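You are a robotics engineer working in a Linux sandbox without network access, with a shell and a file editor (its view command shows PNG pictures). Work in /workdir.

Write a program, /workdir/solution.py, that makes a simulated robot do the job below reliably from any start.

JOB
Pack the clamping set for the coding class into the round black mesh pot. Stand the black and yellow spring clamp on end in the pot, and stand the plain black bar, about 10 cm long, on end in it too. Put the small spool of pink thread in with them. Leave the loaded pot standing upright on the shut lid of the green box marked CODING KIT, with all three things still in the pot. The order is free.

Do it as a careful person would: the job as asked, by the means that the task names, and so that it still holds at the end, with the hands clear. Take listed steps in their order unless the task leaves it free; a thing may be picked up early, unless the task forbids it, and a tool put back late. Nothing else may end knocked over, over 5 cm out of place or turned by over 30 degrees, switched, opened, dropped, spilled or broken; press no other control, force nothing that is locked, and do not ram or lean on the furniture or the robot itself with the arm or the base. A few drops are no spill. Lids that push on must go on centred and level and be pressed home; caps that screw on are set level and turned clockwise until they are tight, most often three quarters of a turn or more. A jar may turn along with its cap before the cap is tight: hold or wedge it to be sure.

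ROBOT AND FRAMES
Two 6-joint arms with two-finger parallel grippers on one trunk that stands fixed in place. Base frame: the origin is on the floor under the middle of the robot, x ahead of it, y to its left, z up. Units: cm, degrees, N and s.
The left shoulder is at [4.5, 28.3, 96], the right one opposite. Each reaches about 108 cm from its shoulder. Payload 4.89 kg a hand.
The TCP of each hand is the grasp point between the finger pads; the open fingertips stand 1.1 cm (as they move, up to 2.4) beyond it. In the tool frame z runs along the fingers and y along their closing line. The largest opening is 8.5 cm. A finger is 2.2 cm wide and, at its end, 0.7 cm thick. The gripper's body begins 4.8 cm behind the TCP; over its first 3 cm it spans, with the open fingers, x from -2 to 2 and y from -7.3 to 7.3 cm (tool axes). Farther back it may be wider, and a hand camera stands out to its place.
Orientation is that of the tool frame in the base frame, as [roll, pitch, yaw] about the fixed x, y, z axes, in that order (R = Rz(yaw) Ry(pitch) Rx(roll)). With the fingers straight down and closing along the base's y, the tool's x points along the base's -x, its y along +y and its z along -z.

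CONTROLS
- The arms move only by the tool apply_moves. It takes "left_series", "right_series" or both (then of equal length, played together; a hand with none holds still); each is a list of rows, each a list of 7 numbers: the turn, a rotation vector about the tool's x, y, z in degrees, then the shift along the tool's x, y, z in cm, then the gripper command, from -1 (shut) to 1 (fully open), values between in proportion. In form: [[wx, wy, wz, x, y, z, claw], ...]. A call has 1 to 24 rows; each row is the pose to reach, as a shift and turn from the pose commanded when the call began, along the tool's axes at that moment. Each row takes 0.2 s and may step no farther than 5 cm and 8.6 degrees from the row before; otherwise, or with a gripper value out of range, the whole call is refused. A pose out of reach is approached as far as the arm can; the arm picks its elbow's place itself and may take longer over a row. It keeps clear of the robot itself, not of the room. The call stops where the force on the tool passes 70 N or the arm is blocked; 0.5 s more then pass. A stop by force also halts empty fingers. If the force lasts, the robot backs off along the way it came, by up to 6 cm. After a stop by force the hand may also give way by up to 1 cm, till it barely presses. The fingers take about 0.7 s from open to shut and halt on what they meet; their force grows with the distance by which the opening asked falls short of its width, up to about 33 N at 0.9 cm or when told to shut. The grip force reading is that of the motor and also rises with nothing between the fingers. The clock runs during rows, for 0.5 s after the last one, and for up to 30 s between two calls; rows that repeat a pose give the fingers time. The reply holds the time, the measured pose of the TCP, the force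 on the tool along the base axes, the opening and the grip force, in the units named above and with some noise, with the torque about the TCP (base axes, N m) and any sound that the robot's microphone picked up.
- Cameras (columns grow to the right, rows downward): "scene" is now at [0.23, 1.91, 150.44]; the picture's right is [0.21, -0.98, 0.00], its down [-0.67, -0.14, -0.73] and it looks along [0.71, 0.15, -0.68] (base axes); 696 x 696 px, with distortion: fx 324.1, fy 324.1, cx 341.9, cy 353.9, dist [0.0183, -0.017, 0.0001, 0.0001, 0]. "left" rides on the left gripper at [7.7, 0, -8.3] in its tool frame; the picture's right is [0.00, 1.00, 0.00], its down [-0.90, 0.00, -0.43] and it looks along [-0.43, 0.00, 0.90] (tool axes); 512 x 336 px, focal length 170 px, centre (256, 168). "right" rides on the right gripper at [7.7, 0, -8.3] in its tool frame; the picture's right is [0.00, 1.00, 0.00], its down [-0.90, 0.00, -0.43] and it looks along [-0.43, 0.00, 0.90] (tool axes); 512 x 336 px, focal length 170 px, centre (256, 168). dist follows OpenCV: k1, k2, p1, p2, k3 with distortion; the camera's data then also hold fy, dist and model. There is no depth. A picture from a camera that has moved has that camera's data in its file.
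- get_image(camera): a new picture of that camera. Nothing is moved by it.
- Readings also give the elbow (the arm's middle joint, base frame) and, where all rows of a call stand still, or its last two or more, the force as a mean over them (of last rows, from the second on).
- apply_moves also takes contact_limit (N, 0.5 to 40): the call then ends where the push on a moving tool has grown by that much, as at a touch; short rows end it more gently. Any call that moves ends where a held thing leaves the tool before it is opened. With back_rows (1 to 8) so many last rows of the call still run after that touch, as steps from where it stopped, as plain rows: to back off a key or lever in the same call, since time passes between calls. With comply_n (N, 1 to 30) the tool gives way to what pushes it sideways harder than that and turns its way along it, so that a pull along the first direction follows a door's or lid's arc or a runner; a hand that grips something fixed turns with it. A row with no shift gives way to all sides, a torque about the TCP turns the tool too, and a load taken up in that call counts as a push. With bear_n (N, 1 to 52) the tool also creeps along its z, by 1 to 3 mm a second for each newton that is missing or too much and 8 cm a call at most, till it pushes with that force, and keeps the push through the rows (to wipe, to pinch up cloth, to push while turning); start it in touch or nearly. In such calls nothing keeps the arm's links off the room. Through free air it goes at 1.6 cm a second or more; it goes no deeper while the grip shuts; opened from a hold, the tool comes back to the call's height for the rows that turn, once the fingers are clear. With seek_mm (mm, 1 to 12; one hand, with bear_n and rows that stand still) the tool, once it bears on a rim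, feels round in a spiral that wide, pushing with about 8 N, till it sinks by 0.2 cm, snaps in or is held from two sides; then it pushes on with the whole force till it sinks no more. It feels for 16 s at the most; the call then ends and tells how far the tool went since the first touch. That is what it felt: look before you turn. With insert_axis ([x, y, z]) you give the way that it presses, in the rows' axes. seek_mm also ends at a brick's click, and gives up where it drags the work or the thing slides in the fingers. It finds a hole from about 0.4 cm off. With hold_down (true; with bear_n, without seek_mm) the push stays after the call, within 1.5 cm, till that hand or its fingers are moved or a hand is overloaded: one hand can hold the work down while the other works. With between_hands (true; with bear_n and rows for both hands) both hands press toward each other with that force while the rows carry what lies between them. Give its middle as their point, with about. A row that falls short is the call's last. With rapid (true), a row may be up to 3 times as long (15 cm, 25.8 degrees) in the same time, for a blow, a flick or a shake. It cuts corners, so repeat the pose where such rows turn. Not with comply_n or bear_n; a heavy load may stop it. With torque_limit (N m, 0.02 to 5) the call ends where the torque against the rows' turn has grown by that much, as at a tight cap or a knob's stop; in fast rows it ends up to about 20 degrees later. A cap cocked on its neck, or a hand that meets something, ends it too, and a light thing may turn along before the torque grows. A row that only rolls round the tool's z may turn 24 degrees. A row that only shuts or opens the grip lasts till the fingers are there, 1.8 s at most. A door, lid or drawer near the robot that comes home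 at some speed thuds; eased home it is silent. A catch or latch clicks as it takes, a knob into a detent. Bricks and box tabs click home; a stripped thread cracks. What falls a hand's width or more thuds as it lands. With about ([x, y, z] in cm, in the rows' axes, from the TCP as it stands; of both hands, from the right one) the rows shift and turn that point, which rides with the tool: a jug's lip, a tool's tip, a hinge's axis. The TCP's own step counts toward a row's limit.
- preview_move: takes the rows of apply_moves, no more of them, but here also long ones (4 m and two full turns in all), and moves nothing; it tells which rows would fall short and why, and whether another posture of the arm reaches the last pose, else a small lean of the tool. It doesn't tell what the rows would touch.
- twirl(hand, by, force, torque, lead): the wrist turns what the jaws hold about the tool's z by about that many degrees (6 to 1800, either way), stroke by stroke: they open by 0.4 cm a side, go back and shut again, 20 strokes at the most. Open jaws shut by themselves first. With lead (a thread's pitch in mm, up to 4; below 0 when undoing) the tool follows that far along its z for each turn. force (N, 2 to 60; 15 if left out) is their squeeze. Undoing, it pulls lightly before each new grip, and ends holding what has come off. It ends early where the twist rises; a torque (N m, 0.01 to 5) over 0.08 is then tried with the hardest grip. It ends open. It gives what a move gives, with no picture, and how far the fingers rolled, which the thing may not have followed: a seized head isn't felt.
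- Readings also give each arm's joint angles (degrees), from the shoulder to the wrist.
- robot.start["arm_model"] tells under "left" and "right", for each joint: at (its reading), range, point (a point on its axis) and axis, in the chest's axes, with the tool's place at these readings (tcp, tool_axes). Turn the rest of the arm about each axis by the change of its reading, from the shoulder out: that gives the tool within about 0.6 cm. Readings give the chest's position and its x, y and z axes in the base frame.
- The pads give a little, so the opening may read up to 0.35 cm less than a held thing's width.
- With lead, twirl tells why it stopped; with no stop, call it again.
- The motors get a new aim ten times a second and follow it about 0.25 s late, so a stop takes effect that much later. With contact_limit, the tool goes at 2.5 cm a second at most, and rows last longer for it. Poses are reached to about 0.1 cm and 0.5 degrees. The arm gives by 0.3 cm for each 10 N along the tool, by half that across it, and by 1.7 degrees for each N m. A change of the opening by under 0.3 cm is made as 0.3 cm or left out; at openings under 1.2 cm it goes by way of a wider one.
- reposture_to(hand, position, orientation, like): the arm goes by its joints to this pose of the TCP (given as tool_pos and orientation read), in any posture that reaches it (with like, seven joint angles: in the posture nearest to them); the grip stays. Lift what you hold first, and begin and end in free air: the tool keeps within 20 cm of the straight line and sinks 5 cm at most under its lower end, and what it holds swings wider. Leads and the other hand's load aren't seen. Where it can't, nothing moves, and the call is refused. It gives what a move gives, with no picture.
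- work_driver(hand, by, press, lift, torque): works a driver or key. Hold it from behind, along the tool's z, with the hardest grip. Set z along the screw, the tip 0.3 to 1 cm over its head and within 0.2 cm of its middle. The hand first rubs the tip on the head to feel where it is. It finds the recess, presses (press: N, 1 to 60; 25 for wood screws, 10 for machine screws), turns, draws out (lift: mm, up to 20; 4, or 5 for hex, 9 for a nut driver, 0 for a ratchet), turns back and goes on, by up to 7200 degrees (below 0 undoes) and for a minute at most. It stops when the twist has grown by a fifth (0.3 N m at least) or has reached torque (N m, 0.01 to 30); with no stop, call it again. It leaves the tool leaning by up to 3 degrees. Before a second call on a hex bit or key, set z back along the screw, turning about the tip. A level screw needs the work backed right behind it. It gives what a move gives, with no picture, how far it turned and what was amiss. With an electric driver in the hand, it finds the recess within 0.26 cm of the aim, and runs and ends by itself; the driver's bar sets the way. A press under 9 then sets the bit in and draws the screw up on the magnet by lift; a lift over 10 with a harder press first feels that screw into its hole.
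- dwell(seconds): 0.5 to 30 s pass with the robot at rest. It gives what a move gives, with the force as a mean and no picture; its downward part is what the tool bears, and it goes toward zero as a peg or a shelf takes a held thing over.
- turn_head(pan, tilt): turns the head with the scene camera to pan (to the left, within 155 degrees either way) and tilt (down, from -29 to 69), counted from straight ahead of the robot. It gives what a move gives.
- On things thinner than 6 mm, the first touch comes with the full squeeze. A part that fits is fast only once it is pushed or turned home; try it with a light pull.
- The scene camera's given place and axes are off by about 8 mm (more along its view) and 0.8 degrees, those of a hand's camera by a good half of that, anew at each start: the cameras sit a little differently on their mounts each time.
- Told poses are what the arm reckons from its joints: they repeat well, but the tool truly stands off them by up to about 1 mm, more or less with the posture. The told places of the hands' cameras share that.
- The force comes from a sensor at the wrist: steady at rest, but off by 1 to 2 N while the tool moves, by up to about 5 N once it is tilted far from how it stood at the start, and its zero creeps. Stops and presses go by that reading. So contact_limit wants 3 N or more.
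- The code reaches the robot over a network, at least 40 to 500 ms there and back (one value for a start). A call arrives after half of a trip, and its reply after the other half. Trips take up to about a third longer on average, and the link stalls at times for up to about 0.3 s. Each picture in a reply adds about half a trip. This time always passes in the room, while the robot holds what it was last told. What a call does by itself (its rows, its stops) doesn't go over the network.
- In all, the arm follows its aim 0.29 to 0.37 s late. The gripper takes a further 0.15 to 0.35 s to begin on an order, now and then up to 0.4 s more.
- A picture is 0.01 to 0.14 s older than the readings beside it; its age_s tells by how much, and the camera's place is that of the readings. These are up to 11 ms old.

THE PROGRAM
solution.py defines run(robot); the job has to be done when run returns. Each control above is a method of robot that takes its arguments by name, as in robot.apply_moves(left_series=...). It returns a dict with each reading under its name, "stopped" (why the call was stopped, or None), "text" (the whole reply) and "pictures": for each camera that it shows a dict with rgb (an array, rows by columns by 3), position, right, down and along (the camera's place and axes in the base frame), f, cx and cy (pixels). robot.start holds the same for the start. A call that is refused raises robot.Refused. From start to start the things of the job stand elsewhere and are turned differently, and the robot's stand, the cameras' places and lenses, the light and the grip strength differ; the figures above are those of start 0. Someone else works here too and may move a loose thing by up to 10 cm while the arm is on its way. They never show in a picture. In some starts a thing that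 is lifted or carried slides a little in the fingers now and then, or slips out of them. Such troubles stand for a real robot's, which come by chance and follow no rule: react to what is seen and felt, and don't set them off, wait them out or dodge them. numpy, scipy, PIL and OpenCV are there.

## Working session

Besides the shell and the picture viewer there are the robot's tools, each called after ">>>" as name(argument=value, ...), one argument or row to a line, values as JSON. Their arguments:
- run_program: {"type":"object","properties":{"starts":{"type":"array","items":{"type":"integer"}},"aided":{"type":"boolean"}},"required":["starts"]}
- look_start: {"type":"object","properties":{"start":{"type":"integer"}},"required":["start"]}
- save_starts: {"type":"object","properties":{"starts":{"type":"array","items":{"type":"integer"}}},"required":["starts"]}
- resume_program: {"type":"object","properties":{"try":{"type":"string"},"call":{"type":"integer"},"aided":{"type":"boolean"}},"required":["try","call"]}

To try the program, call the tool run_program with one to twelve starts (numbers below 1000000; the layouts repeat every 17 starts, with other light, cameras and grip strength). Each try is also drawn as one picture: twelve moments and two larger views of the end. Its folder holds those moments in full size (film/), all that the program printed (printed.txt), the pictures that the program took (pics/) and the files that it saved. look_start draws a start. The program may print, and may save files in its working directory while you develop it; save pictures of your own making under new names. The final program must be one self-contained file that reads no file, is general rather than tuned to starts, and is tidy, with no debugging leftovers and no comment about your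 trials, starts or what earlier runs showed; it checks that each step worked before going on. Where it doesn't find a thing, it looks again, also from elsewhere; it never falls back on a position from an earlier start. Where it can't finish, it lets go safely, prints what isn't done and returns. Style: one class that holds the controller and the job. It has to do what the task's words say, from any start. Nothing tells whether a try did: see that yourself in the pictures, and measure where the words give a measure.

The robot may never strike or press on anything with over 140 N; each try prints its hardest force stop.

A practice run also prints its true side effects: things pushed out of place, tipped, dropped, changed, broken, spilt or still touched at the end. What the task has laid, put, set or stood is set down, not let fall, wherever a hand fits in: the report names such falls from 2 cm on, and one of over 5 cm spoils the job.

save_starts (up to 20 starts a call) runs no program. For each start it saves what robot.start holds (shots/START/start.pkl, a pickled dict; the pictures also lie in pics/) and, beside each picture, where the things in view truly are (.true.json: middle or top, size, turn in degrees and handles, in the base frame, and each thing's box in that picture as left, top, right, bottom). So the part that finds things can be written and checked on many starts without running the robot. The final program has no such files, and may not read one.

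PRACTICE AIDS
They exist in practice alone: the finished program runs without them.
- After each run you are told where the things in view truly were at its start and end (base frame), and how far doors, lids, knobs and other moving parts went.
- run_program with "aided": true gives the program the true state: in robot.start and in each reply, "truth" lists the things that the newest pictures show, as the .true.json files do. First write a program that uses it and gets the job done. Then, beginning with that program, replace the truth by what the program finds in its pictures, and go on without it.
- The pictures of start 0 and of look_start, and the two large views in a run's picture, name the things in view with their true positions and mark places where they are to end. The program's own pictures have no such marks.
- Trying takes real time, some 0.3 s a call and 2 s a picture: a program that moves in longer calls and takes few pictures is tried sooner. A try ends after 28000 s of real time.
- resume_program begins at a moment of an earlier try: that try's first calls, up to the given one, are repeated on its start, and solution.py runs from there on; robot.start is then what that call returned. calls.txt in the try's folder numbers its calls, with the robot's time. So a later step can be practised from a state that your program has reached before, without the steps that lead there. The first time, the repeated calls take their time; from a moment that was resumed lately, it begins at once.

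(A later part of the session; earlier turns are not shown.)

```bash
cd /workdir && cat src/a_head.py src/b_arm.py
```

```text
"""Pack a spool, a bar and a spring clamp into a mesh pot, and stand the pot on the kit box.

Lengths are in cm and angles in degrees. Poses are 4 x 4 matrices in the base frame.
Each thing's own frame has its origin at its foot and its z up along it as it stands; a hand
that stands it somewhere comes from its -x side. A thing that lies has that side up.
"""
import itertools

import cv2
import numpy as np
from scipy import ndimage
from scipy.spatial.distance import cdist
from scipy.spatial.transform import Rotation

SIDE = {'left': 1, 'right': -1}
UP = np.array([0., 0., 1.])
PATIENCE = 25    # setbacks before the job is given up

# The arms, and their grippers.
SHOULDER, UPPER_ARM, FOREARM, WRIST_OUT, WRIST_ASIDE, HAND = (6, 42, 96), 42.5, 39.2, 10., 13.4, 24.2
JOINT_RANGES = np.array([(-165, 165), (-90, 108), (12, 158), (-60, 265), (12, 165), (-170, 170)])
OPEN = 8.5
FINGERTIP = 2.4           # beyond the TCP, with the jaws on a slim thing
REACH_IN = 4.             # so far the fingertips get into the pot with the spool between them
CLEAR_VIEW = 4.           # the least opening past which the camera sees a thing well
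LIFT = 14.
AMPLE, TIGHT = 3., 0.8    # room round an arm

# The bench, and its map in cells of 1 cm.
BENCH = 81.5
MAP_CORNER, MAP_SHAPE = np.array([10., -70.]), (110, 170)
WORK_MIDDLE, WORK_SPAN = (62, 15), (20, 50)    # the part of it where the things are looked for first
FLAT = 5.                                      # what is lower than this is passed over, not round

# The things.
ORDER = ('spool', 'bar', 'clamp')
POT_RADIUS, POT_HEIGHT, POT_BORE, POT_FLOOR = 4.0, 9.8, 3.7, 0.4
LENGTH = {'spool': 4.3, 'bar': 10.0, 'clamp': 15.2, 'pot': POT_HEIGHT}
HALF_DEPTH = {'spool': 1.4, 'bar': 0.9, 'clamp': 1.2, 'pot': POT_RADIUS}
WIDTH = {'spool': 2.75, 'bar': 1.6, 'clamp': 1.5, 'pot': 7.8}       # between the jaws
SPREAD = {'spool': 5.0, 'bar': 3.0, 'clamp': 4.2, 'pot': OPEN}      # the opening on the way to a grip
APPROACH = {'spool': 4., 'bar': 4.5, 'clamp': 4.5, 'pot': 8.}       # the last, straight part of that way
SLACK = {'spool': 0.45, 'bar': 0.8, 'clamp': 1.7, 'pot': 0.7}       # how much the jaws open to let go
RETREAT = {'spool': (6, 0), 'bar': (3, 2), 'clamp': (4, 2), 'pot': (10, 0)}    # then back, and up

# Where to try in turn if a foot lands on something: out toward the wall, and aside from the spool.
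NUDGES = {'bar': ((0, 0), (0, 0.6), (0.3, 0), (-0.3, 1.2), (-1, 1.8), (0, -0.6)),
          'clamp': ((0, 0), (0.5, 0), (0.3, 0.7), (0, 1.3), (-0.5, 0.5), (0.3, -0.7))}


def frame(position=(0, 0, 0), **turns):
    """A pose at position, turned about its own axes in the order given."""
    pose = np.eye(4)
    for axis, angle in turns.items():
        i, j = {'x': (1, 2), 'y': (2, 0), 'z': (0, 1)}[axis]
        turn = np.eye(4)
        turn[i, i] = turn[j, j] = np.cos(np.radians(angle))
        turn[j, i] = np.sin(np.radians(angle))
        turn[i, j] = -turn[j, i]
        pose = pose @ turn
    pose[:3, 3] = position
    return pose


def tool(position, heading=0., tilt=0.):
    """The fingers point down, swung toward heading by tilt, with the camera behind them."""
    return frame(position, z=heading, y=180 - tilt)


def shifted(pose, offset):
    return frame(offset) @ pose


def placed(pose, points):
    """Points, or spheres with their radius in a fourth column, taken out of the frame pose."""
    points = np.array(points, float)
    points[..., :3] = points[..., :3] @ pose[:3, :3].T + pose[:3, 3]
    return points


def apart(first, second):
    """The distance and the angle between two poses."""
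    cosine = (np.sum(first[:3, :3] * second[:3, :3]) - 1) / 2
    return np.linalg.norm(first[:3, 3] - second[:3, 3]), np.degrees(np.arccos(np.clip(cosine, -1, 1)))


def gap(first, second):
    """The least distance between two sets of spheres."""
    return np.min(cdist(first[:, :3], second[:, :3]) - first[:, 3:] - second[:, 3])


def toward(heading):
    return np.array([np.cos(np.radians(heading)), np.sin(np.radians(heading)), 0.])


def bearing(vector):
    return np.degrees(np.arctan2(vector[1], vector[0]))


def ring(radius, *heights, count=32):
    return np.array([radius * toward(a) + z * UP for z in heights for a in np.arange(count) * 360 / count])


def lattice(*axes):
    return np.array(list(itertools.product(*axes)), float)


def map_points(cell):
    xs, ys = np.meshgrid(*(c + np.arange(0, n, cell) for c, n in zip(MAP_CORNER, MAP_SHAPE)), indexing='ij')
    return np.dstack([xs, ys, np.full_like(xs, BENCH)])


def map_distance(places, cell=1.):
    """How far each cell of the map lies from the nearest of these places."""
    points = map_points(cell)[..., :2]
    return cdist(points.reshape(-1, 2), np.array(places)[:, :2]).min(1).reshape(points.shape[:2])


def mirrored(*spheres):
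    return np.vstack([spheres, np.multiply(spheres, [1, -1, 1, 1])])


def sleeve(side, faces):
    """The yellow sleeve on one of the clamp's handles, by its narrow faces toward -x, or toward both sides."""
    sections = ((10.77, 0.95, 3.1, 4.05), (14.85, 1., 3.35, 4.42), (14.9, 0.5, 3.77, 4.5), (15.4, 0.35, 3.72, 4.27))
    return np.vstack([lattice(np.multiply(faces, half), (side * inner, side * outer), [z])
                      for z, half, inner, outer in sections])


def pad(side, thickness, root):
    """As much of a pad of the open gripper as lies before root, with its rounded tip."""
    sections = ((root, 1.1), (0.65, 1.1), (0.87, 1.04), (1.04, 0.87), (1.1, 0.65))
    faces = side * OPEN / 2, side * (OPEN / 2 + thickness)
    return np.vstack([lattice((-half, half), faces, [z]) for z, half in sections])


def low_grip(name, height, tilt, handle=0, roll=0):
    """The tool in a thing's frame, with the fingertips just clear of the bench while the thing lies."""
    depth = HALF_DEPTH[name] - 0.25 - 1.1 * abs(np.cos(np.radians(tilt)))
    return frame([depth, 3.55 * handle, height], x=-15 * handle, y=180 - tilt) @ frame([0, 0, -FINGERTIP], z=roll)


def standing(place, yaw=0.):
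    return frame([*place[:2], BENCH], z=yaw)


def lying(name, place, yaw):
    """The pose of a thing that lies on the bench with its top end toward yaw."""
    return frame([*place[:2], BENCH + HALF_DEPTH[name]], z=yaw, y=90) @ frame([0, 0, -LENGTH[name] / 2])


def upright(pose):
    return pose[2, 2] > 0.7


def middle(name, pose):
    return placed(pose, [0, 0, LENGTH[name] / 2])


# The convex parts by whose outlines a thing is measured, each with the tone that marks it.
# On their sides the spool counts as rolled, or in the dark pot as tumbled, and the pot as toppled.
OUTLINES = {
    'spool': [('pink', ring(1.27, 0.4, 3.9)), ('light', ring(1.34, 4.3)), ('dark', ring(0.23, 4.3, count=12))],
    'rolled': [('pink', ring(1.27, 0.55, 3.75)), ('pink', lattice([-1.2], (-0.55, 0.55), (0.55, 3.75)))],
    'tumbled': [('pink', ring(1.27, 0.55, 3.75)), ('light', ring(1.36, 0, 0.35)), ('light', ring(1.36, 3.95, 4.3))],
    'bar': [('black', lattice((-0.86, 0.86), (-0.76, 0.76), (0.04, top))) for top in (9.96, 0.5)],
    'clamp': [('yellow', lattice((-0.85, 0.85), (-0.7, 0.7), (0, 2))),
              *[('yellow', sleeve(side, [-1])) for side in (1, -1)]],
    'handles': [('yellow', sleeve(side, (-1, 1))) for side in (1, -1)],
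    'pot': [('black', part) for part in (ring(POT_RADIUS, 9.3, 9.75), ring(3.93, 0.05, 1.1), ring(3.93, 0.05, 9.6))],
    'pads': [('dark', pad(side, *part)) for side in (1, -1) for part in ((0.75, 0.2), (0.1, -2.65))],
}
OUTLINES['toppled'] = OUTLINES['pot']

# The share of each of these outlines that has to be found for a thing to count as seen.
LEAST_FOUND = {'spool': 0, 'rolled': (0.55, 0), 'tumbled': (0.35, 0.15, 0.15), 'bar': (0.55, 0.15), 'clamp': 0.3,
               'handles': 0.3, 'pot': (0, 0.3, 0.42), 'toppled': (0.15, 0.35, 0.55)}

# Spheres (x, y, z, radius) that fill each thing, and the robot's trunk and the rigid part of a hand.
BODIES = {
    'spool': lattice([0], [0], (1.4, 2.9), [1.7]),
    'bar': lattice([0], [0], (1, 3, 5, 7, 9), [1.2]),
    'clamp': mirrored(*[(0, y, z, 1.3) for y, z in ((0, 1), (0.9, 3.5), (1.3, 6), (1.9, 9), (3.2, 12), (3.7, 14.3))]),
    'pot': np.c_[ring(2.9, 1.2, 4, 6.5, 8.8, count=10), np.full(40, 1.2)],
    'trunk': np.vstack([lattice([0], [0], range(70, 151, 10), [13]), lattice([5], (-42, -28, 28, 42), [96], [8])]),
    'hand': np.array([(0, 5, -7, 2.1), (0, -5, -7, 2.1), (8.3, 0, -9.8, 2.1), (5, 0, -11, 2), (-4.3, 0, -10.5, 2.2),
                      (0, 0, -9, 3.9), (0, 0, -12.5, 3.9), (0, 0, -16, 4), (0, 0, -20, 4.4), (0, 0, -25, 5)]),
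}

# The tool in each thing's frame, the best ways first: to stand the thing in its place,
GRIPS = {
    'spool': [tool([-0.4, 0, 3.1], 0, 16) @ frame([0, 0, -FINGERTIP])],
    'bar': [low_grip('bar', height, tilt) for height, tilt in ((8.2, 46), (8.4, 54), (8.7, 62))],
    'clamp': [low_grip('clamp', 12.2, tilt, handle) for tilt in (55, 48, 63, 71) for handle in (1, -1)],
    'pot': [tool([0.2, 0, 7.7], 0, 58)],
}

# and just to move it to a better place on the bench, a spool that lies included.
OTHER_GRIPS = {
    'spool': [low_grip('spool', 2.8, tilt) for tilt in (48, 40)],
    'bar': [low_grip('bar', height, tilt, 0, roll) for height in (5, 8) for tilt in (90, 65) for roll in (0, 180)],
    'clamp': [low_grip('clamp', 12.2, tilt, handle, roll)
              for tilt in (85, 65, 110, 130) for roll in (0, 180) for handle in (1, -1)],
    'pot': [tool([0.2, 0, height], 0, tilt) @ frame(z=roll)
            for height, tilt in ((7.7, 58), (6.5, 52), (4.9, 90), (2.1, 122)) for roll in (0, 180)],
}

# The tool, in a frame on the back of a lying thing, to draw that along with the shut fingertips.
RAKES = [frame(z=heading) @ tool([0.6, 0, 0.6], 0, 50) @ frame([0, 0, -FINGERTIP], z=roll)
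         for heading in range(0, 360, 20) for roll in (0, 180)]


class Setback(Exception):
    """A step did not work out and has to be tried anew."""


class PotPacker:

    def __init__(self, robot):
        self.robot = robot
        self.state = robot.start
        self.aim = {hand: self.measured(hand) for hand in SIDE}
        self.opening = dict.fromkeys(SIDE, OPEN)
        self.mount_error = {hand: np.zeros(3) for hand in SIDE}
        self.white_gain = {hand: np.ones(3, np.float32) for hand in SIDE}
        self.room = None          # for each cell over the bench, its distance from all that stays there
        self.bare = None          # for each cell of the bench, how far round it the bench is bare
        self.first_views = []     # the bench as it was when these were mapped
        self.lid = None           # the middle of the kit box's lid
        self.things = {}          # the pose in which each thing last rested
        self.doubted = {name: [] for name in LENGTH}    # places where a close look found nothing
        self.barred = {name: [] for name in ORDER}      # slots, in the pot's frame, that a thing did not get into
        self.lost = []            # what has to be looked for
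        self.packed = []          # what is in the pot
        self.inspected = False    # whether the pot has been looked into since it last changed
        self.tips = 0             # how often the pot was tipped to make the spool roll
        self.fumbles = 0          # attempts to take something since the last good one
        self.fell_at_pot = False  # whether the last thing that fell did so over the pot, or with it
        self.pot_fell = False     # whether the pot has not been seen since it slipped
        self.setbacks = 0
        self.hand = 'left'        # the hand at work
        self.load = None          # the name of what it holds
        self.hold = None          # the pose of that in the tool's frame
        self.width = None         # the opening of the jaws on it
        self.stopgap = False      # whether that is to go back on the bench

    # ------------------------------------------------------------------ the arms

    @staticmethod
    def joints(hand, pose):
        """The arm's six angles for a pose of the tool, or None if that is out of easy reach."""
        side, along = SIDE[hand], pose[:3, 2]
        wrist = pose[:3, 3] - HAND * along - np.multiply(SHOULDER, [1, side, 1])
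        if np.hypot(*wrist[:2]) < 1.5 * WRIST_ASIDE:
            return None
        pan = np.arctan2(wrist[1], wrist[0]) + np.arcsin(side * WRIST_ASIDE / np.hypot(*wrist[:2]))
        out, aside = np.array([np.cos(pan), np.sin(pan), 0]), np.array([-np.sin(pan), np.cos(pan), 0])
        dip = np.arctan2(-along @ out, -along[2])
        link = np.cos(dip) * out - np.sin(dip) * UP
        x, z = (wrist - WRIST_OUT * link) @ out, (wrist - WRIST_OUT * link)[2]
        cosine = (x * x + z * z - UPPER_ARM ** 2 - FOREARM ** 2) / (2 * UPPER_ARM * FOREARM)
        if abs(cosine) > 1:
            return None
        elbow = np.arccos(cosine)
        lift = np.arctan2(x, z) - np.arctan2(FOREARM * np.sin(elbow), UPPER_ARM + FOREARM * cosine)
        roll = -side * np.arctan2(link @ pose[:3, 1], -link @ pose[:3, 0])
        swing = np.pi / 2 + side * np.arcsin(np.clip(along @ aside, -1, 1))
        angles = np.degrees([-side * pan, lift, elbow, lift + elbow - dip, swing, roll])
        return angles if ((angles > JOINT_RANGES[:, 0]) & (angles < JOINT_RANGES[:, 1])).all() else None

    @staticmethod
    def links(hand, angles):
        """The pose of the tool at these angles, and spheres that fill the forearm and the wrist."""
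        side = SIDE[hand]
        elbow = frame(np.multiply(SHOULDER, [1, side, 1]), z=-side * angles[0], y=angles[1]) \
            @ frame([0, 0, UPPER_ARM], y=angles[2])
        wrist = elbow @ frame([0, 0, FOREARM], y=-angles[3])
        flange = wrist @ frame([WRIST_OUT, -WRIST_ASIDE * side, 0], x=side * (angles[4] - 90), y=180) \
            @ frame(z=-side * angles[5])
        forearm = placed(elbow, lattice([0], [0], FOREARM - np.arange(0, 31, 6), [5.5]))
        housings = placed(wrist, [(0, -7 * side, 0, 4.6), *[(x, -WRIST_ASIDE * side, 0, 4.6) for x in (-2, 4)]])
        return flange @ frame([0, 0, HAND]), np.vstack([forearm, housings])

    @staticmethod
    def wrist_room(bend, swing, roll):
        """About how far the gripper is from its own forearm, which it meets if the wrist swings too far."""
        return 0.4 * (min(203 - 60 * abs(np.sin(np.radians(roll + 25))), max(95, 115 + 1.5 * bend)) - swing)

    def body(self, hand, angles, opening):
        """Spheres that fill an arm, the fingertips' eight first."""
        pose, arm = self.links(hand, angles)
        half = opening / 2
        tips = mirrored(*lattice((-0.55, 0.55), [half + 0.4], (1.7 - half / 4, 0.3 - half / 4), [0.6]))
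        fingers = mirrored((0, half + 0.9, -2.2, 1.4), (0, half / 2 + 2.8, -4.5, 1.9))
        return np.vstack([placed(pose, np.vstack([tips, fingers, BODIES['hand']])), arm])

    def obstacles(self, hand, *but):
        """Spheres that fill the trunk, the other arm and the things of the job that are at rest."""
        other = self.other(hand)
        away = [part for name in (self.load, *self.lost, *but) for part in self.with_contents(name)]
        return np.vstack([BODIES['trunk'], self.body(other, self.joints(other, self.rest(other)), OPEN),
                          *[placed(pose, BODIES[name]) for name, pose in self.things.items() if name not in away]])

    def clearance(self, hand, pose, obstacles, opening=OPEN, load=None, cruising=False):
        """The least distance of the arm and its load from anything, with the tool at pose."""
        angles = self.joints(hand, pose)
        if angles is None:
            return -np.inf
        body = self.body(hand, angles, opening)
        floor = body[12:, 2] - body[12:, 3] - BENCH
        if load is not None:
            body = np.vstack([body, placed(pose, load)])
        if cruising:
            floor = body[:, 2] - body[:, 3] - BENCH - FLAT
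        room = min(gap(body, obstacles), floor.min(), self.wrist_room(*angles[3:]))
        return room if self.room is None else min(room, np.min(self.room_at(body[:, :3]) - body[:, 3]))

    def room_at(self, points):
        cells = np.atleast_2d(points) - [*MAP_CORNER, BENCH]
        return ndimage.map_coordinates(self.room, cells.T, order=1, mode='nearest')

    @staticmethod
    def other(hand):
        return 'right' if hand == 'left' else 'left'

    @staticmethod
    def rest(hand):
        return tool([30, 52 * SIDE[hand], 122])

    def measured(self, hand):
        pose = frame(self.state[hand + '_tool_pos'])
        pose[:3, :3] = Rotation.from_euler('xyz', self.state[hand + '_orientation'], degrees=True).as_matrix()
        return pose

    # ------------------------------------------------------------------ motion

    def play(self, poses, **options):
        """Take the hand at work through poses. Returns whether it got there without a stop."""
        hand = self.hand
        claw = float(np.clip(2 * self.opening[hand] / OPEN - 1, -1, 1))
        for first in range(0, len(poses), 24):
            part = poses[first:first + 24]
            steps = np.linalg.inv(self.aim[hand]) @ np.array(part)
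            turns = Rotation.from_matrix(steps[:, :3, :3]).as_rotvec(degrees=True)
            rows = np.c_[turns, steps[:, :3, 3], np.full(len(part), claw)]
            self.state = self.robot.apply_moves(**{hand + '_series': rows.tolist()}, **options)
            self.aim[hand] = part[-1]
            give = np.multiply((0.6, 3), 1 + np.linalg.norm(self.state[hand + '_contact_force']) / 10)
            if self.state['stopped'] or np.any(apart(self.measured(hand), part[-1]) > give):
                self.aim[hand] = self.measured(hand)
                return False
        return True

    @staticmethod
    def straight(start, goal, step):
        """Poses on the straight way to goal, at most step apart."""
        distance, angle = apart(start, goal)
        turn = Rotation.from_matrix(start[:3, :3].T @ goal[:3, :3]).as_rotvec()
        count = int(max(distance / step, angle / min(7, 3 * step))) + 1
        poses = []
        for share in np.arange(1, count + 1) / count:
            poses.append(frame(start[:3, 3] + share * (goal - start)[:3, 3]))
            poses[-1][:3, :3] = start[:3, :3] @ Rotation.from_rotvec(share * turn).as_matrix()
        return poses

    def through(self, *goals, step=2.):
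        """Poses that take the hand at work straight from goal to goal."""
        starts = (self.aim[self.hand], *goals)
        return [pose for start, goal in zip(starts, goals) for pose in self.straight(start, goal, step)]

    def move(self, *goals, step=2.):
        if not self.play(self.through(*goals, step=step)):
            raise Setback('a move was cut short')

    def feel(self, goal, step=0.5, force=4.):
        """Go toward goal till something is touched. Returns how far short of it that was."""
        self.play(self.through(goal, step=step), contact_limit=force)
        return apart(self.aim[self.hand], goal)[0]

    def jaws(self, opening):
        self.opening[self.hand] = opening
        self.play([self.aim[self.hand]])

    def carried(self):
        return placed(self.hold, BODIES[self.load]) if self.load else None

    def route(self, goal):
        """Poses that take the hand at work to goal, bowed up and back as far as is needed to keep clear."""
        hand = self.hand
        first, last = self.joints(hand, self.aim[hand]), self.joints(hand, goal)
        if first is None or last is None:
            raise Setback('a place is out of reach')
        obstacles, load = self.obstacles(hand), self.carried()
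        halfway = self.links(hand, (first + last) / 2)[0]
        share = np.linspace(0, 1, 31)[:, None]
        ways = []
        for back, up in ((0, 0), (0, 5), (5, 5), (0, 12), (10, 10), (0, 20), (10, 20), (20, 10), (-8, 14), (15, 30)):
            via = self.joints(hand, shifted(halfway, [-back, 0, up]))
            if via is None:
                continue
            angles = first + share * (last - first) + 4 * share * (1 - share) * (via - (first + last) / 2)
            poses = [self.links(hand, row)[0] for row in angles]
            room = [self.clearance(hand, pose, obstacles, self.opening[hand], load, True) for pose in poses]
            wanted = np.minimum(3, np.minimum(room[0] + 8 * share[:, 0], room[-1] + 8 * share[::-1, 0]))
            ways.append((np.min(room - wanted), min(room[1:]) - min(room[0], room[-1], 0.7), angles, poses))
            if ways[-1][0] > -0.2:
                break
        _, spare, angles, poses = max(ways, key=lambda way: way[0], default=(0, -1, None, None))
        if spare < -0.2:
            raise Setback('there is no free way')
        limits = (3, 6) if self.load else (4.2, 7.2)
        effort = np.cumsum([0] + [np.max(np.divide(apart(a, b), limits)) + 1e-6 for a, b in zip(poses, poses[1:])])
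        marks = np.linspace(0, effort[-1], int(effort[-1]) + 2)[1:]
        return [self.links(hand, [np.interp(mark, effort, joint) for joint in angles.T])[0] for mark in marks]

    def travel(self, goal):
        if not self.play(self.route(goal)):
            raise Setback('a move was cut short')

    def use(self, hand):
        """Make this the hand at work, with the other one out of its way."""
        other = self.other(hand)
        if apart(self.aim[other], self.rest(other))[0] > 1:
            self.hand = other
            self.travel(self.rest(other))
        self.hand = hand
```

```bash
cd /workdir && cat src/d_vision.py src/e_find.py
```

```text
    # ------------------------------------------------------------------ pictures

    def picture(self):
        return self.robot.get_image(camera=self.hand)['pictures'][self.hand]

    def look(self):
        return self.prepare(self.picture())

    def prepare(self, picture):
        """A picture of the hand at work, with the camera's place corrected and the tones sorted out."""
        axes = np.array([picture['right'], picture['down'], picture['along']])
        view = {'axes': axes, 'position': picture['position'] + self.mount_error[self.hand] @ axes,
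                'f': picture['f'], 'centre': np.array([picture['cx'], picture['cy']]) - 0.5, 'rgb': picture['rgb']}
        rgb = cv2.GaussianBlur(picture['rgb'].astype(np.float32), (0, 0), 0.6) * self.white_gain[self.hand]
        red, green, blue = cv2.split(rgb)
        grey = (red + green + blue) / 3
        view['light'] = np.minimum(grey / np.float32(np.percentile(grey[:200], 85) + 1), 1.5)
        view['dark'] = 1 - np.minimum(view['light'], 1)
        view['black'] = -0.5 * np.log(view['light'] + 0.06)
        view['colour'] = np.ptp(rgb, axis=2) / (grey + 20)
        view['green'] = green - np.maximum(1.08 * red, 0.95 * blue)
        view['yellow'] = np.clip((np.minimum(green, 3 * red - 2.2 * green) - blue) / (red + 20) * 4 - 0.7, 0, 1)
        view['pink'] = np.clip(np.minimum(red - green, 4 * (blue - green) + 0.15 * red) / (red + 10) * 3.5 - 0.25, 0, 1)
        return view

    @staticmethod
    def project(view, points):
        local = (points - view['position']) @ view['axes'].T
        return (view['centre'] + view['f'] * local[..., :2] / np.maximum(local[..., 2:], 0.1)).astype(np.float32)

    @staticmethod
    def sample(image, pixels):
        return cv2.remap(image, pixels.astype(np.float32), None, cv2.INTER_LINEAR, borderMode=cv2.BORDER_REPLICATE)

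    @staticmethod
    def in_sight(pixels):
        """Whether these pixels lie in the picture and clear of the open gripper."""
        aside = np.abs(pixels[..., 0] - 255.5)
        lowest = np.interp(aside, [0, 40, 50, 90, 130, 256], [280, 280, 190, 190, 240, 265])
        return (aside < 255) & (pixels[..., 1] > 0) & (pixels[..., 1] < lowest)

    def outline(self, view, corners, spacing=3.):
        """Points in space along the outline of a convex part, and their outward normals in the picture."""
        pixels = self.project(view, corners)
        hull = cv2.convexHull(pixels, returnPoints=False)[:, 0]
        sides = np.roll(pixels[hull], -1, 0) - pixels[hull]
        lengths = np.linalg.norm(sides, axis=1) + 1e-6
        count = int(np.clip(lengths.sum() / spacing, 6, 70))
        along = np.interp((np.arange(count) + 0.5) / count * lengths.sum(),
                          np.r_[0, np.cumsum(lengths)], np.arange(len(hull) + 1))
        side, share = along.astype(int), (along % 1)[:, None]
        points = corners[hull[side]] * (1 - share) + corners[np.roll(hull, -1)[side]] * share
        return points, sides[side][:, ::-1] * [1, -1] / lengths[side, None]

    def contrast(self, view, tone, points, normals, reach):
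        """By how much the tone is stronger just inside the outline than just outside it."""
        pixels = self.project(view, points)
        return self.sample(view[tone], pixels - reach * normals) - self.sample(view[tone], pixels + reach * normals)

    def fit(self, view, name, pose, pivot, spread):
        """Move a thing's pose till its outlines lie on the picture's edges.

        The pose may shift and turn in the axes of pivot; spread tells how far that is to be expected
        (three shifts, three turns). Returns the pose, each part's share of outline that was found,
        and a merit by which to compare fits.
        """
        spread = np.array(spread, float)
        random = np.random.default_rng(0)
        held = np.linalg.inv(pivot) @ pose
        best, scatter = np.zeros(6), np.eye(6)

        def pivots(draws):
            moves = np.tile(np.eye(4), (len(draws), 1, 1))
            moves[:, :3, :3] = Rotation.from_rotvec(draws[:, 3:] * spread[3:], degrees=True).as_matrix()
            moves[:, :3, 3] = draws[:, :3] * spread[:3]
            return pivot @ moves

        def scores(draws, reach):
            now, tried = pivots(best[None])[0], pivots(draws)
            for tone, corners in OUTLINES[name]:
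                points, normals = self.outline(view, placed(now @ held, corners))
                points = placed(np.linalg.inv(now), points) @ tried[:, :3, :3].transpose(0, 2, 1)
                yield self.contrast(view, tone, points + tried[:, None, :3, 3], normals, reach)

        for reach, count in ((4, 3000), (3, 1000), (2, 600), (2, 600), (1.5, 600), (1.5, 600), (1.2, 600), (1.2, 600)):
            draws = best + random.standard_normal((count, 6)) @ scatter
            draws[0] = best
            merit = np.hstack(list(scores(draws, reach))).mean(1) - 0.002 * (draws ** 2).sum(1)
            elite = draws[np.argsort(-merit)[:25]]
            best = elite[0]
            scatter = 1.3 * np.linalg.cholesky((elite - best).T @ (elite - best) / 25 + 1e-5 * np.eye(6)).T
        parts = list(scores(best[None], 2))
        found = [float((part > 0.15).mean()) for part in parts]
        return pivots(best[None])[0] @ held, found, np.mean([part.mean() for part in parts]) - 0.002 * best @ best

    def best_fit(self, view, name, guesses, lead=0., least=0.):
        """The pose from the best of the fits to (pose, pivot, spread), or None if it finds too little.

        The first of the guesses stands unless another one beats it by lead.
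        """
        fits = [self.fit(view, name, *guess) for guess in guesses]
        pose, found, merit = max(fits, key=lambda fit: fit[2] + lead * (fit is fits[0]))
        return pose if merit > 0.14 and np.all(found >= np.maximum(LEAST_FOUND[name], least)) else None

    def calibrate(self, pictures, pose):
        """Take the camera's colour cast from the bench, and its true place from the open fingertips.

        The last of the pictures was taken with the tool at pose.
        """
        colours = []
        for picture in pictures:
            pixels = self.project(self.prepare(picture), lattice(range(54, 70), range(-26, 50), [BENCH]))
            colours.extend(self.sample(picture['rgb'], pixels[self.in_sight(pixels)][None])[0].astype(np.float32))
        grey = np.mean(colours, axis=1)
        darkest, lightest = np.percentile(grey, (30, 80))
        bench = np.median(np.array(colours)[(grey > darkest) & (grey < lightest)], axis=0)
        self.white_gain[self.hand] = bench.mean() / bench
        view = self.prepare(dict(pictures[-1], rgb=np.max([picture['rgb'] for picture in pictures], axis=0)))
        seen, found, _ = self.fit(view, 'pads', pose, pose, (0.5, 0.5, 0.5, 0, 0, 0))
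        if np.mean(found) < 0.25:
            raise Setback('the fingertips are not to be seen')
        self.mount_error[self.hand] += view['axes'] @ (pose[:3, 3] - seen[:3, 3])

    # ------------------------------------------------------------------ the bench as a whole

    def plan_view(self, views, tone, height, rank=0.5):
        """The tone on a level plane, in half cells of the map; rank picks among what the views show there."""
        points = map_points(0.5) + height * UP
        layers = []
        for view in views:
            pixels = self.project(view, points)
            layers.append(np.where(self.in_sight(pixels), self.sample(view[tone], pixels), np.inf))
        count = np.isfinite(layers).sum(0)
        chosen = np.take_along_axis(np.sort(layers, axis=0), np.rint((count - 1) * rank).astype(int)[None], 0)[0]
        return np.where(count > 0, chosen, 0).astype(np.float32)

    def match(self, name, views):
        """How well each half cell of the map would do as a thing's middle, and with which yaw."""
        planes = {}
        sides = 2 if self.room is None else 5    # what has fallen may lie against something dark

        def tone(kind, height, points, yaw=0):
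            if (kind, height) not in planes:
                plane = self.plan_view(views, kind, height, 0.5 if kind == 'dark' else 0.7)
                planes[kind, height] = np.pad(plane, 24, mode='edge')
            plane = planes[kind, height]
            cells = np.rint(placed(frame(z=yaw), points)[:, :2] * 2).astype(int) + 24
            return sum(plane[i:i + plane.shape[0] - 48, j:j + plane.shape[1] - 48] for i, j in cells) / len(cells)

        def black(height, inside, outside, yaw=0):
            """How much darker all parts inside are than the darker of the parts outside."""
            body = np.max([tone('light', height, part, yaw) for part in inside], axis=0)
            around = np.sort([tone('light', height, part, yaw) for part in outside], axis=0)[:sides].mean(0)
            return (around - body) / (around + 0.1) * np.clip(2.5 - 5 * body, 0, 1)

        def spool(_):
            around = ring(4.5, 0, count=16)
            return tone('pink', 1, ring(0.5, 0, count=4)) - 3 * tone('pink', 1, around) - 6 * tone('yellow', 1, around)

        def pot(_):
            if self.pot_fell or self.packed:    # it may lie, and show what is in it
                inner, outer = ([tone('dark', 3, part) for part in np.split(ring(radius, 0), 4)] for radius in (3, 8))
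                return np.min(inner, axis=0) - np.median(outer, axis=0)
            return black(0.6, [ring(1.5, 0, count=8), *np.split(ring(3.2, 0, count=16), 4)], np.split(ring(5.2, 0), 4))

        def bar(yaw):
            inside = [lattice(xs, [0], [0]) for xs in ((-4, -3), (-1.5, 0, 1.5), (3, 4))]
            sides = [lattice(xs, [y], [0]) for xs in ((-4, -2.5, -1), (1, 2.5, 4)) for y in (-2, 2)]
            return black(1.2, inside, sides + [lattice([x], (-0.5, 0.5), [0]) for x in (-6.2, 6.2)], yaw)

        def clamp(yaw):
            tips = [tone('yellow', 1.8, lattice(xs, [y], [0]), yaw) for xs, y in
                    (((-7, -6.2), 0), ((4.3, 5.4, 6.5), 4.05), ((4.3, 5.4, 6.5), -4.05))]
            arms = lattice((-3.5, -1.5, 0.5, 2), (-2.1, 2.1), [0])
            gap = lattice((4.5, 6, 7.5), (-1, 1), [0])
            shade = np.clip(6 * (tone('dark', 1.8, arms, yaw) - tone('dark', 1.8, gap, yaw)), 0, 1)
            return (np.min(tips, axis=0) - 2 * tone('yellow', 1.8, np.vstack([arms, gap]), yaw)) * shade

        score, yaws = {'spool': (spool, [0]), 'pot': (pot, [0]),
                       'bar': (bar, range(0, 180, 6)), 'clamp': (clamp, range(0, 360, 5))}[name]
        scores = np.array([score(yaw) for yaw in yaws])
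        return np.maximum(scores.max(0), 0), np.take(yaws, scores.argmax(0))

    def search(self, name, views):
        """The likeliest pose of a thing on the bench. Clutter that was there before counts for little."""
        scores, yaws = self.match(name, views)
        scores *= scores == ndimage.maximum_filter(scores, 11)
        points = map_points(0.5)
        if self.room is not None:
            clutter, solid = (np.kron(cells <= 0, np.ones((2, 2))) for cells in (self.bare, self.room[..., 12]))
            scores -= 0.8 * ndimage.maximum_filter(clutter * self.match(name, self.first_views)[0], 5)
            scores *= (1 - solid) * (1 - 0.3 * clutter)
            scores *= 0.6 + 0.4 * np.exp(-(map_distance([middle(name, self.things[name])], 0.5) / 20) ** 2)
        beyond = np.maximum(np.abs(points[..., :2] - WORK_MIDDLE) - WORK_SPAN, 0)
        scores *= np.exp(-np.sum(beyond ** 2, axis=2) / 300)
        for place in self.doubted[name]:
            scores[map_distance([place], 0.5) < 3] *= 0.85 if name == 'pot' else 0.6
        for other in set(self.things) - {name, self.load, *self.packed, *self.lost}:
            scores[map_distance(placed(self.things[other], BODIES[other]), 0.5) < 2] *= 0.3
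        best = np.unravel_index(np.argmax(scores), scores.shape)
        return standing(points[best]) if name in ('spool', 'pot') else lying(name, points[best], yaws[best])

    def stereo_heights(self, views):
        """Heights over the bench, from a row of views that the camera took going sideways."""
        matcher = cv2.StereoSGBM_create(0, 96, 5, P1=200, P2=800, disp12MaxDiff=1, preFilterCap=31, uniquenessRatio=12,
                                        speckleWindowSize=60, speckleRange=1, mode=cv2.STEREO_SGBM_MODE_HH)
        votes = np.zeros((*MAP_SHAPE, 50), int)
        for first, second in zip(views[1:], views):
            base = second['position'] - first['position']
            axes = Rotation.align_vectors([[1, 0, 0], [0, 0, 1]], [base, first['axes'][2]], [np.inf, 1])[0].as_matrix()
            lens = np.array([[first['f'], 0, first['centre'][0]], [0, first['f'], first['centre'][1]], [0, 0, 1]])
            pair = []
            for view in (first, second):
                image = (255 * (cv2.GaussianBlur(view['rgb'], (0, 0), 0.7) / 255) ** 0.6).astype(np.uint8)
                warp = lens @ axes @ view['axes'].T @ np.linalg.inv(lens)
                image = cv2.warpPerspective(image, warp, image.shape[1::-1])
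                pair.append(cv2.copyMakeBorder(image, 0, 0, 96, 0, cv2.BORDER_REPLICATE))
            disparity = matcher.compute(*pair)[:, 96:] / 16
            rows, columns = np.nonzero(disparity > 12)
            shift = disparity[rows, columns]
            valid = self.in_sight(np.c_[columns, rows]) & self.in_sight(np.c_[columns - shift, rows])
            rays = np.c_[columns, rows, np.ones_like(rows)] @ np.linalg.inv(lens).T @ axes
            points = first['position'] + rays * (first['f'] * np.linalg.norm(base) / shift)[:, None]
            cells = np.rint(points - [*MAP_CORNER, BENCH]).astype(int)
            dark, colour = first['dark'][rows, columns], first['colour'][rows, columns]
            shadow = (cells[:, 2] < 12) & (dark < 0.85) & (colour < np.where(dark > 0.55, 0.2, 0.13))
            valid &= ~shadow & ((dark > 0.3) | (colour > 0.13))    # the bare bench gives false matches
            hit = np.zeros(votes.shape, bool)
            hit[tuple(cells[valid & ((cells >= 0) & (cells < votes.shape)).all(1)].T)] = True
            votes += ndimage.maximum_filter(hit, (1, 1, 3))
        heights = ((votes >= 2) * (np.arange(50) - 0.5)).max(2)
        return ndimage.grey_opening(ndimage.grey_closing(heights, (2, 2)), (2, 2))

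    def find_lid(self, views, heights):
        """The middle of the widest level, green top that stands on the bench."""
        heights = ndimage.grey_closing(heights, (5, 5))
        widest = np.zeros(MAP_SHAPE, bool)
        for level in range(int(FLAT), 45):
            top = ndimage.binary_opening(np.abs(heights - level) < 1.7, np.ones((12, 12)))
            if top.sum() > widest.sum() and np.mean(self.plan_view(views, 'green', level)[::2, ::2][top] > 0) > 0.4:
                widest = top
        if not widest.any():
            raise Setback('the kit box is not to be seen')
        return map_points(1)[widest].mean(0) + np.median(heights[widest]) * UP

    def sweep(self):
        """Views from a row of places high over the bench; after a setback, from another row."""
        reach, height = ((49, 131), (54, 127), (45, 128))[self.setbacks % 3]
        views = []
        for y in range(62, -19, -10):
            pose = tool([reach, y * SIDE[self.hand], height], 0, 18)
            if self.joints(self.hand, pose) is not None:
                self.travel(pose)
                views.append(self.look())
        return views

    def survey(self):
        """Calibrate both hands' cameras, map the bench and find everything on it."""
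        low = []
        for hand, ys in (('right', (10, -5, -20, -35)), ('left', (0, 15, 30, 45))):
            self.use(hand)
            self.jaws(OPEN)
            pictures = []
            for y in ys:
                self.travel(tool([43 + 3 * (self.setbacks % 3), y, 112]))
                pictures.append(self.picture())
            self.calibrate(pictures, self.measured(hand))
            low += [self.prepare(picture) for picture in pictures]
        self.chart(low, self.sweep())

    def chart(self, low, high):
        """Make the map, from views that were taken low and high over the bench."""
        heights = self.stereo_heights(high)
        self.lid = self.find_lid(high, heights)
        for name in ('pot', 'clamp', 'spool', 'bar'):
            self.things[name] = self.search(name, low + high)
            near = map_distance(placed(self.things[name], BODIES[name])) < 3.7
            heights[near & (heights < (POT_HEIGHT + 4 if name == 'pot' else FLAT + 3))] = 0
        solid = (heights[..., None] >= np.arange(70)) & (heights[..., None] > FLAT)
        self.room = ndimage.distance_transform_edt(~solid) - 0.5
        plain = (self.plan_view(high, 'light', 0) > 0.4) & (self.plan_view(high, 'colour', 0) < 0.1)
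        for name, pose in self.things.items():
            plain |= map_distance(placed(pose, BODIES[name]), 0.5) < 3
        self.bare = ndimage.distance_transform_edt(ndimage.binary_closing(plain))[::2, ::2] / 2
        self.first_views = high

    # ------------------------------------------------------------------ keeping track of the things

    def with_contents(self, name):
        return [name, *self.packed] if name == 'pot' else [name]

    def note(self, name, pose):
        """Take note of a thing's new pose. What is in the pot goes along with it."""
        change = pose @ np.linalg.inv(self.things[name])
        for part in self.with_contents(name):
            self.things[part] = change @ self.things[part]

    def seek(self, name):
        """Look over the whole bench for a thing that is not where it was."""
        if name == 'bar' and self.fell_at_pot and len(self.doubted[name]) >= 2:
            print('The bar fell over the pot and is nowhere on the bench: it is taken to be in the pot, unseen.')
            self.packed.append(name)
            self.things[name] = self.things['pot']
        else:
            pose = self.search(name, self.sweep())
            if name == 'pot' and upright(self.things[name]):
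                pose[:3, :3] = self.things[name][:3, :3]
            self.note(name, pose)
        self.lost.remove(name)
        if name not in ('pot', *self.packed):
            self.overlook(name)

    def miss(self, name):
        """A thing is not to be seen in its place. The pot is first looked for twice more near by."""
        self.doubted[name].append(middle(name, self.things[name]))
        if name != 'pot' or len(self.doubted[name]) % 3 == 0:
            self.lost.append(name)
        raise Setback(f'the {name} is not where it was')

    @staticmethod
    def resting(name, pose, doubt):
        """The guess for a fit to a thing that rests within doubt of pose."""
        return pose, frame(middle(name, pose)), (doubt, doubt, 0, 0, 0, 0 if upright(pose) else 6 * doubt)

    def shade(self, view, tone, pose, points, measure=np.mean):
        return measure(self.sample(view[tone], self.project(view, placed(pose, points))[None]))

    def see_through(self, view, pose):
        """How little like solid metal the foot of a toppled pot looks."""
        band = ring(3.9, 0.55, 0.85, count=48)
        return (self.shade(view, 'black', pose, band[band[:, 0] < -1.5], np.std)
                + 0.4 * self.shade(view, 'light', pose, ring(2.6, POT_FLOOR)))

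    def refine(self, view, name, doubt):
        """The pose of a thing that rests about where it is thought to, or None if the view denies that."""
        pose = self.things[name]
        place = middle(name, pose)
        on_end = pose if upright(pose) else standing(place)
        toppled = [pose] * (not upright(pose)) + [lying(name, place, yaw) for yaw in range(0, 360, 30)]

        def fitted(outline, poses, roaming=False):
            if roaming:
                roamed = [self.fit(view, outline, *self.resting(name, pose, 6))[0] for pose in poses]
                poses = poses[:1] + [pose for pose in roamed if self.room_at(middle(name, pose) + 8 * UP) > 3
                                     and np.linalg.norm(middle(name, pose) - place) < 13]
            return self.best_fit(view, outline, [self.resting(name, pose, doubt) for pose in poses], 0.05)

        if name == 'spool':
            stood, rolled = fitted(name, [on_end]), fitted('rolled', toppled)
            if stood is None or self.shade(view, 'pink', stood, ring(0.9, LENGTH[name])) > 0.3:
                return rolled
            return stood if upright(pose) or rolled is None else rolled
        if name != 'pot':
            pose = fitted(name, [pose])
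            face = lattice([-0.8], (-0.4, 0, 0.4), range(1, 10))
            return None if pose is None or name == 'bar' and self.shade(view, 'colour', pose, face) > 0.17 else pose
        pose = fitted('toppled', toppled, True) if self.pot_fell or self.doubted[name] or not upright(pose) else None
        if pose is None:
            return fitted(name, [on_end], True)
        return min(pose, pose @ frame([0, 0, POT_HEIGHT], x=180),
                   key=lambda way: self.see_through(view, way) - 0.015 * way[:3, 2] @ self.things[name][:3, 2])

    def confirm(self, view, name, doubt):
        """Measure a thing where it is thought to be. It is a setback if it lies much farther off than doubt."""
        before, pose = self.things[name], self.refine(view, name, doubt)
        if pose is None:
            self.miss(name)
        self.note(name, pose)
        if max(np.divide(apart(before, pose), (1, 8))) > 1 + 2 * doubt:
            raise Setback(f'the {name} is off its place')

    def glimpse_pot(self, view):
        """Measure the pot in a close view that shows only part of it. Returns whether it is there."""
        pose, _, merit = self.fit(view, 'pot', *self.resting('pot', self.things['pot'], 0.5))
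        if merit > 0.08:
            self.note('pot', pose)
        return merit > 0.08

    def spool_in_pot(self, view, foot):
        """The pose of the spool as it lies or stands on the pot's floor round foot, or None."""
        def fitted(outline, poses, doubt):
            return self.best_fit(view, outline, [self.resting('spool', shifted(pose, POT_FLOOR * UP), doubt)
                                                 for pose in poses])

        pose = fitted('tumbled', [lying('spool', foot + side * toward(yaw + 90), yaw)
                                  for yaw in range(0, 180, 30) for side in (-1, 1)], 0.8)
        if pose is not None:
            return pose
        places = middle('spool', self.things['spool']), foot, *(foot + ring(1.7, 0, count=8))
        pose = fitted('spool', map(standing, places), 0.6)
        if pose is None or 'spool' in self.packed:
            return pose
        top = np.vstack([ring(radius, LENGTH['spool']) for radius in (0.65, 1)])
        even = self.shade(view, 'black', pose, top, np.std) < 0.125    # the mesh can look like a flange, but less so
        return pose if even or self.shade(view, 'pink', pose, ring(0.7, LENGTH['spool'] / 2)) > 0.25 else None

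    def find_in_pot(self, view, name):
        """Measure the spool, or the clamp by its handles, in the pot. Returns whether it is there."""
        foot = shifted(self.things['pot'], POT_FLOOR * UP)[:3, 3]
        if name == 'spool':
            pose = self.spool_in_pot(view, foot)
        else:
            poses = [self.things[name]] * (name in self.packed) + [frame(foot, z=yaw) for yaw in range(0, 180, 30)]
            pose = self.best_fit(view, 'handles', [(pose, pose, (0.6, 0.6, 0.7, 6, 10, 12)) for pose in poses], 0.1)
        if pose is None or np.linalg.norm(middle(name, pose)[:2] - foot[:2]) > POT_BORE:
            return False
        self.things[name] = pose
        return True

    def overlook(self, name):
        """Measure a thing from above, past the load if there is one. Returns the view."""
        place = standing(middle(name, self.things[name]))
        aside = 0 if self.load is None else -9 if self.hold[1, 3] > 0 else 9
        aheads = (-5, -2, 2) if name == 'spool' else (3, 0)    # a flange hides the thread from right above
        headings = np.roll((0, -30, 30), sum(map(len, self.doubted.values())))
        lowest = 31 if self.pot_fell or 'clamp' in self.packed + self.lost else 24
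        poses = [place @ frame(z=heading) @ tool([ahead, aside, lowest + up], 0, 10)
                 for up in (0, 4, 9) for heading in headings for ahead in aheads]
        if self.load is None and self.joints(self.hand, self.freest(poses)) is None:
            self.use(self.other(self.hand))
        pose = self.freest(poses)
        if self.joints(self.hand, pose) is None:
            self.miss(name)
        self.travel(pose)
        view = self.look()
        self.confirm(view, name, 0.8)
        self.doubted[name] = []
        return view
```

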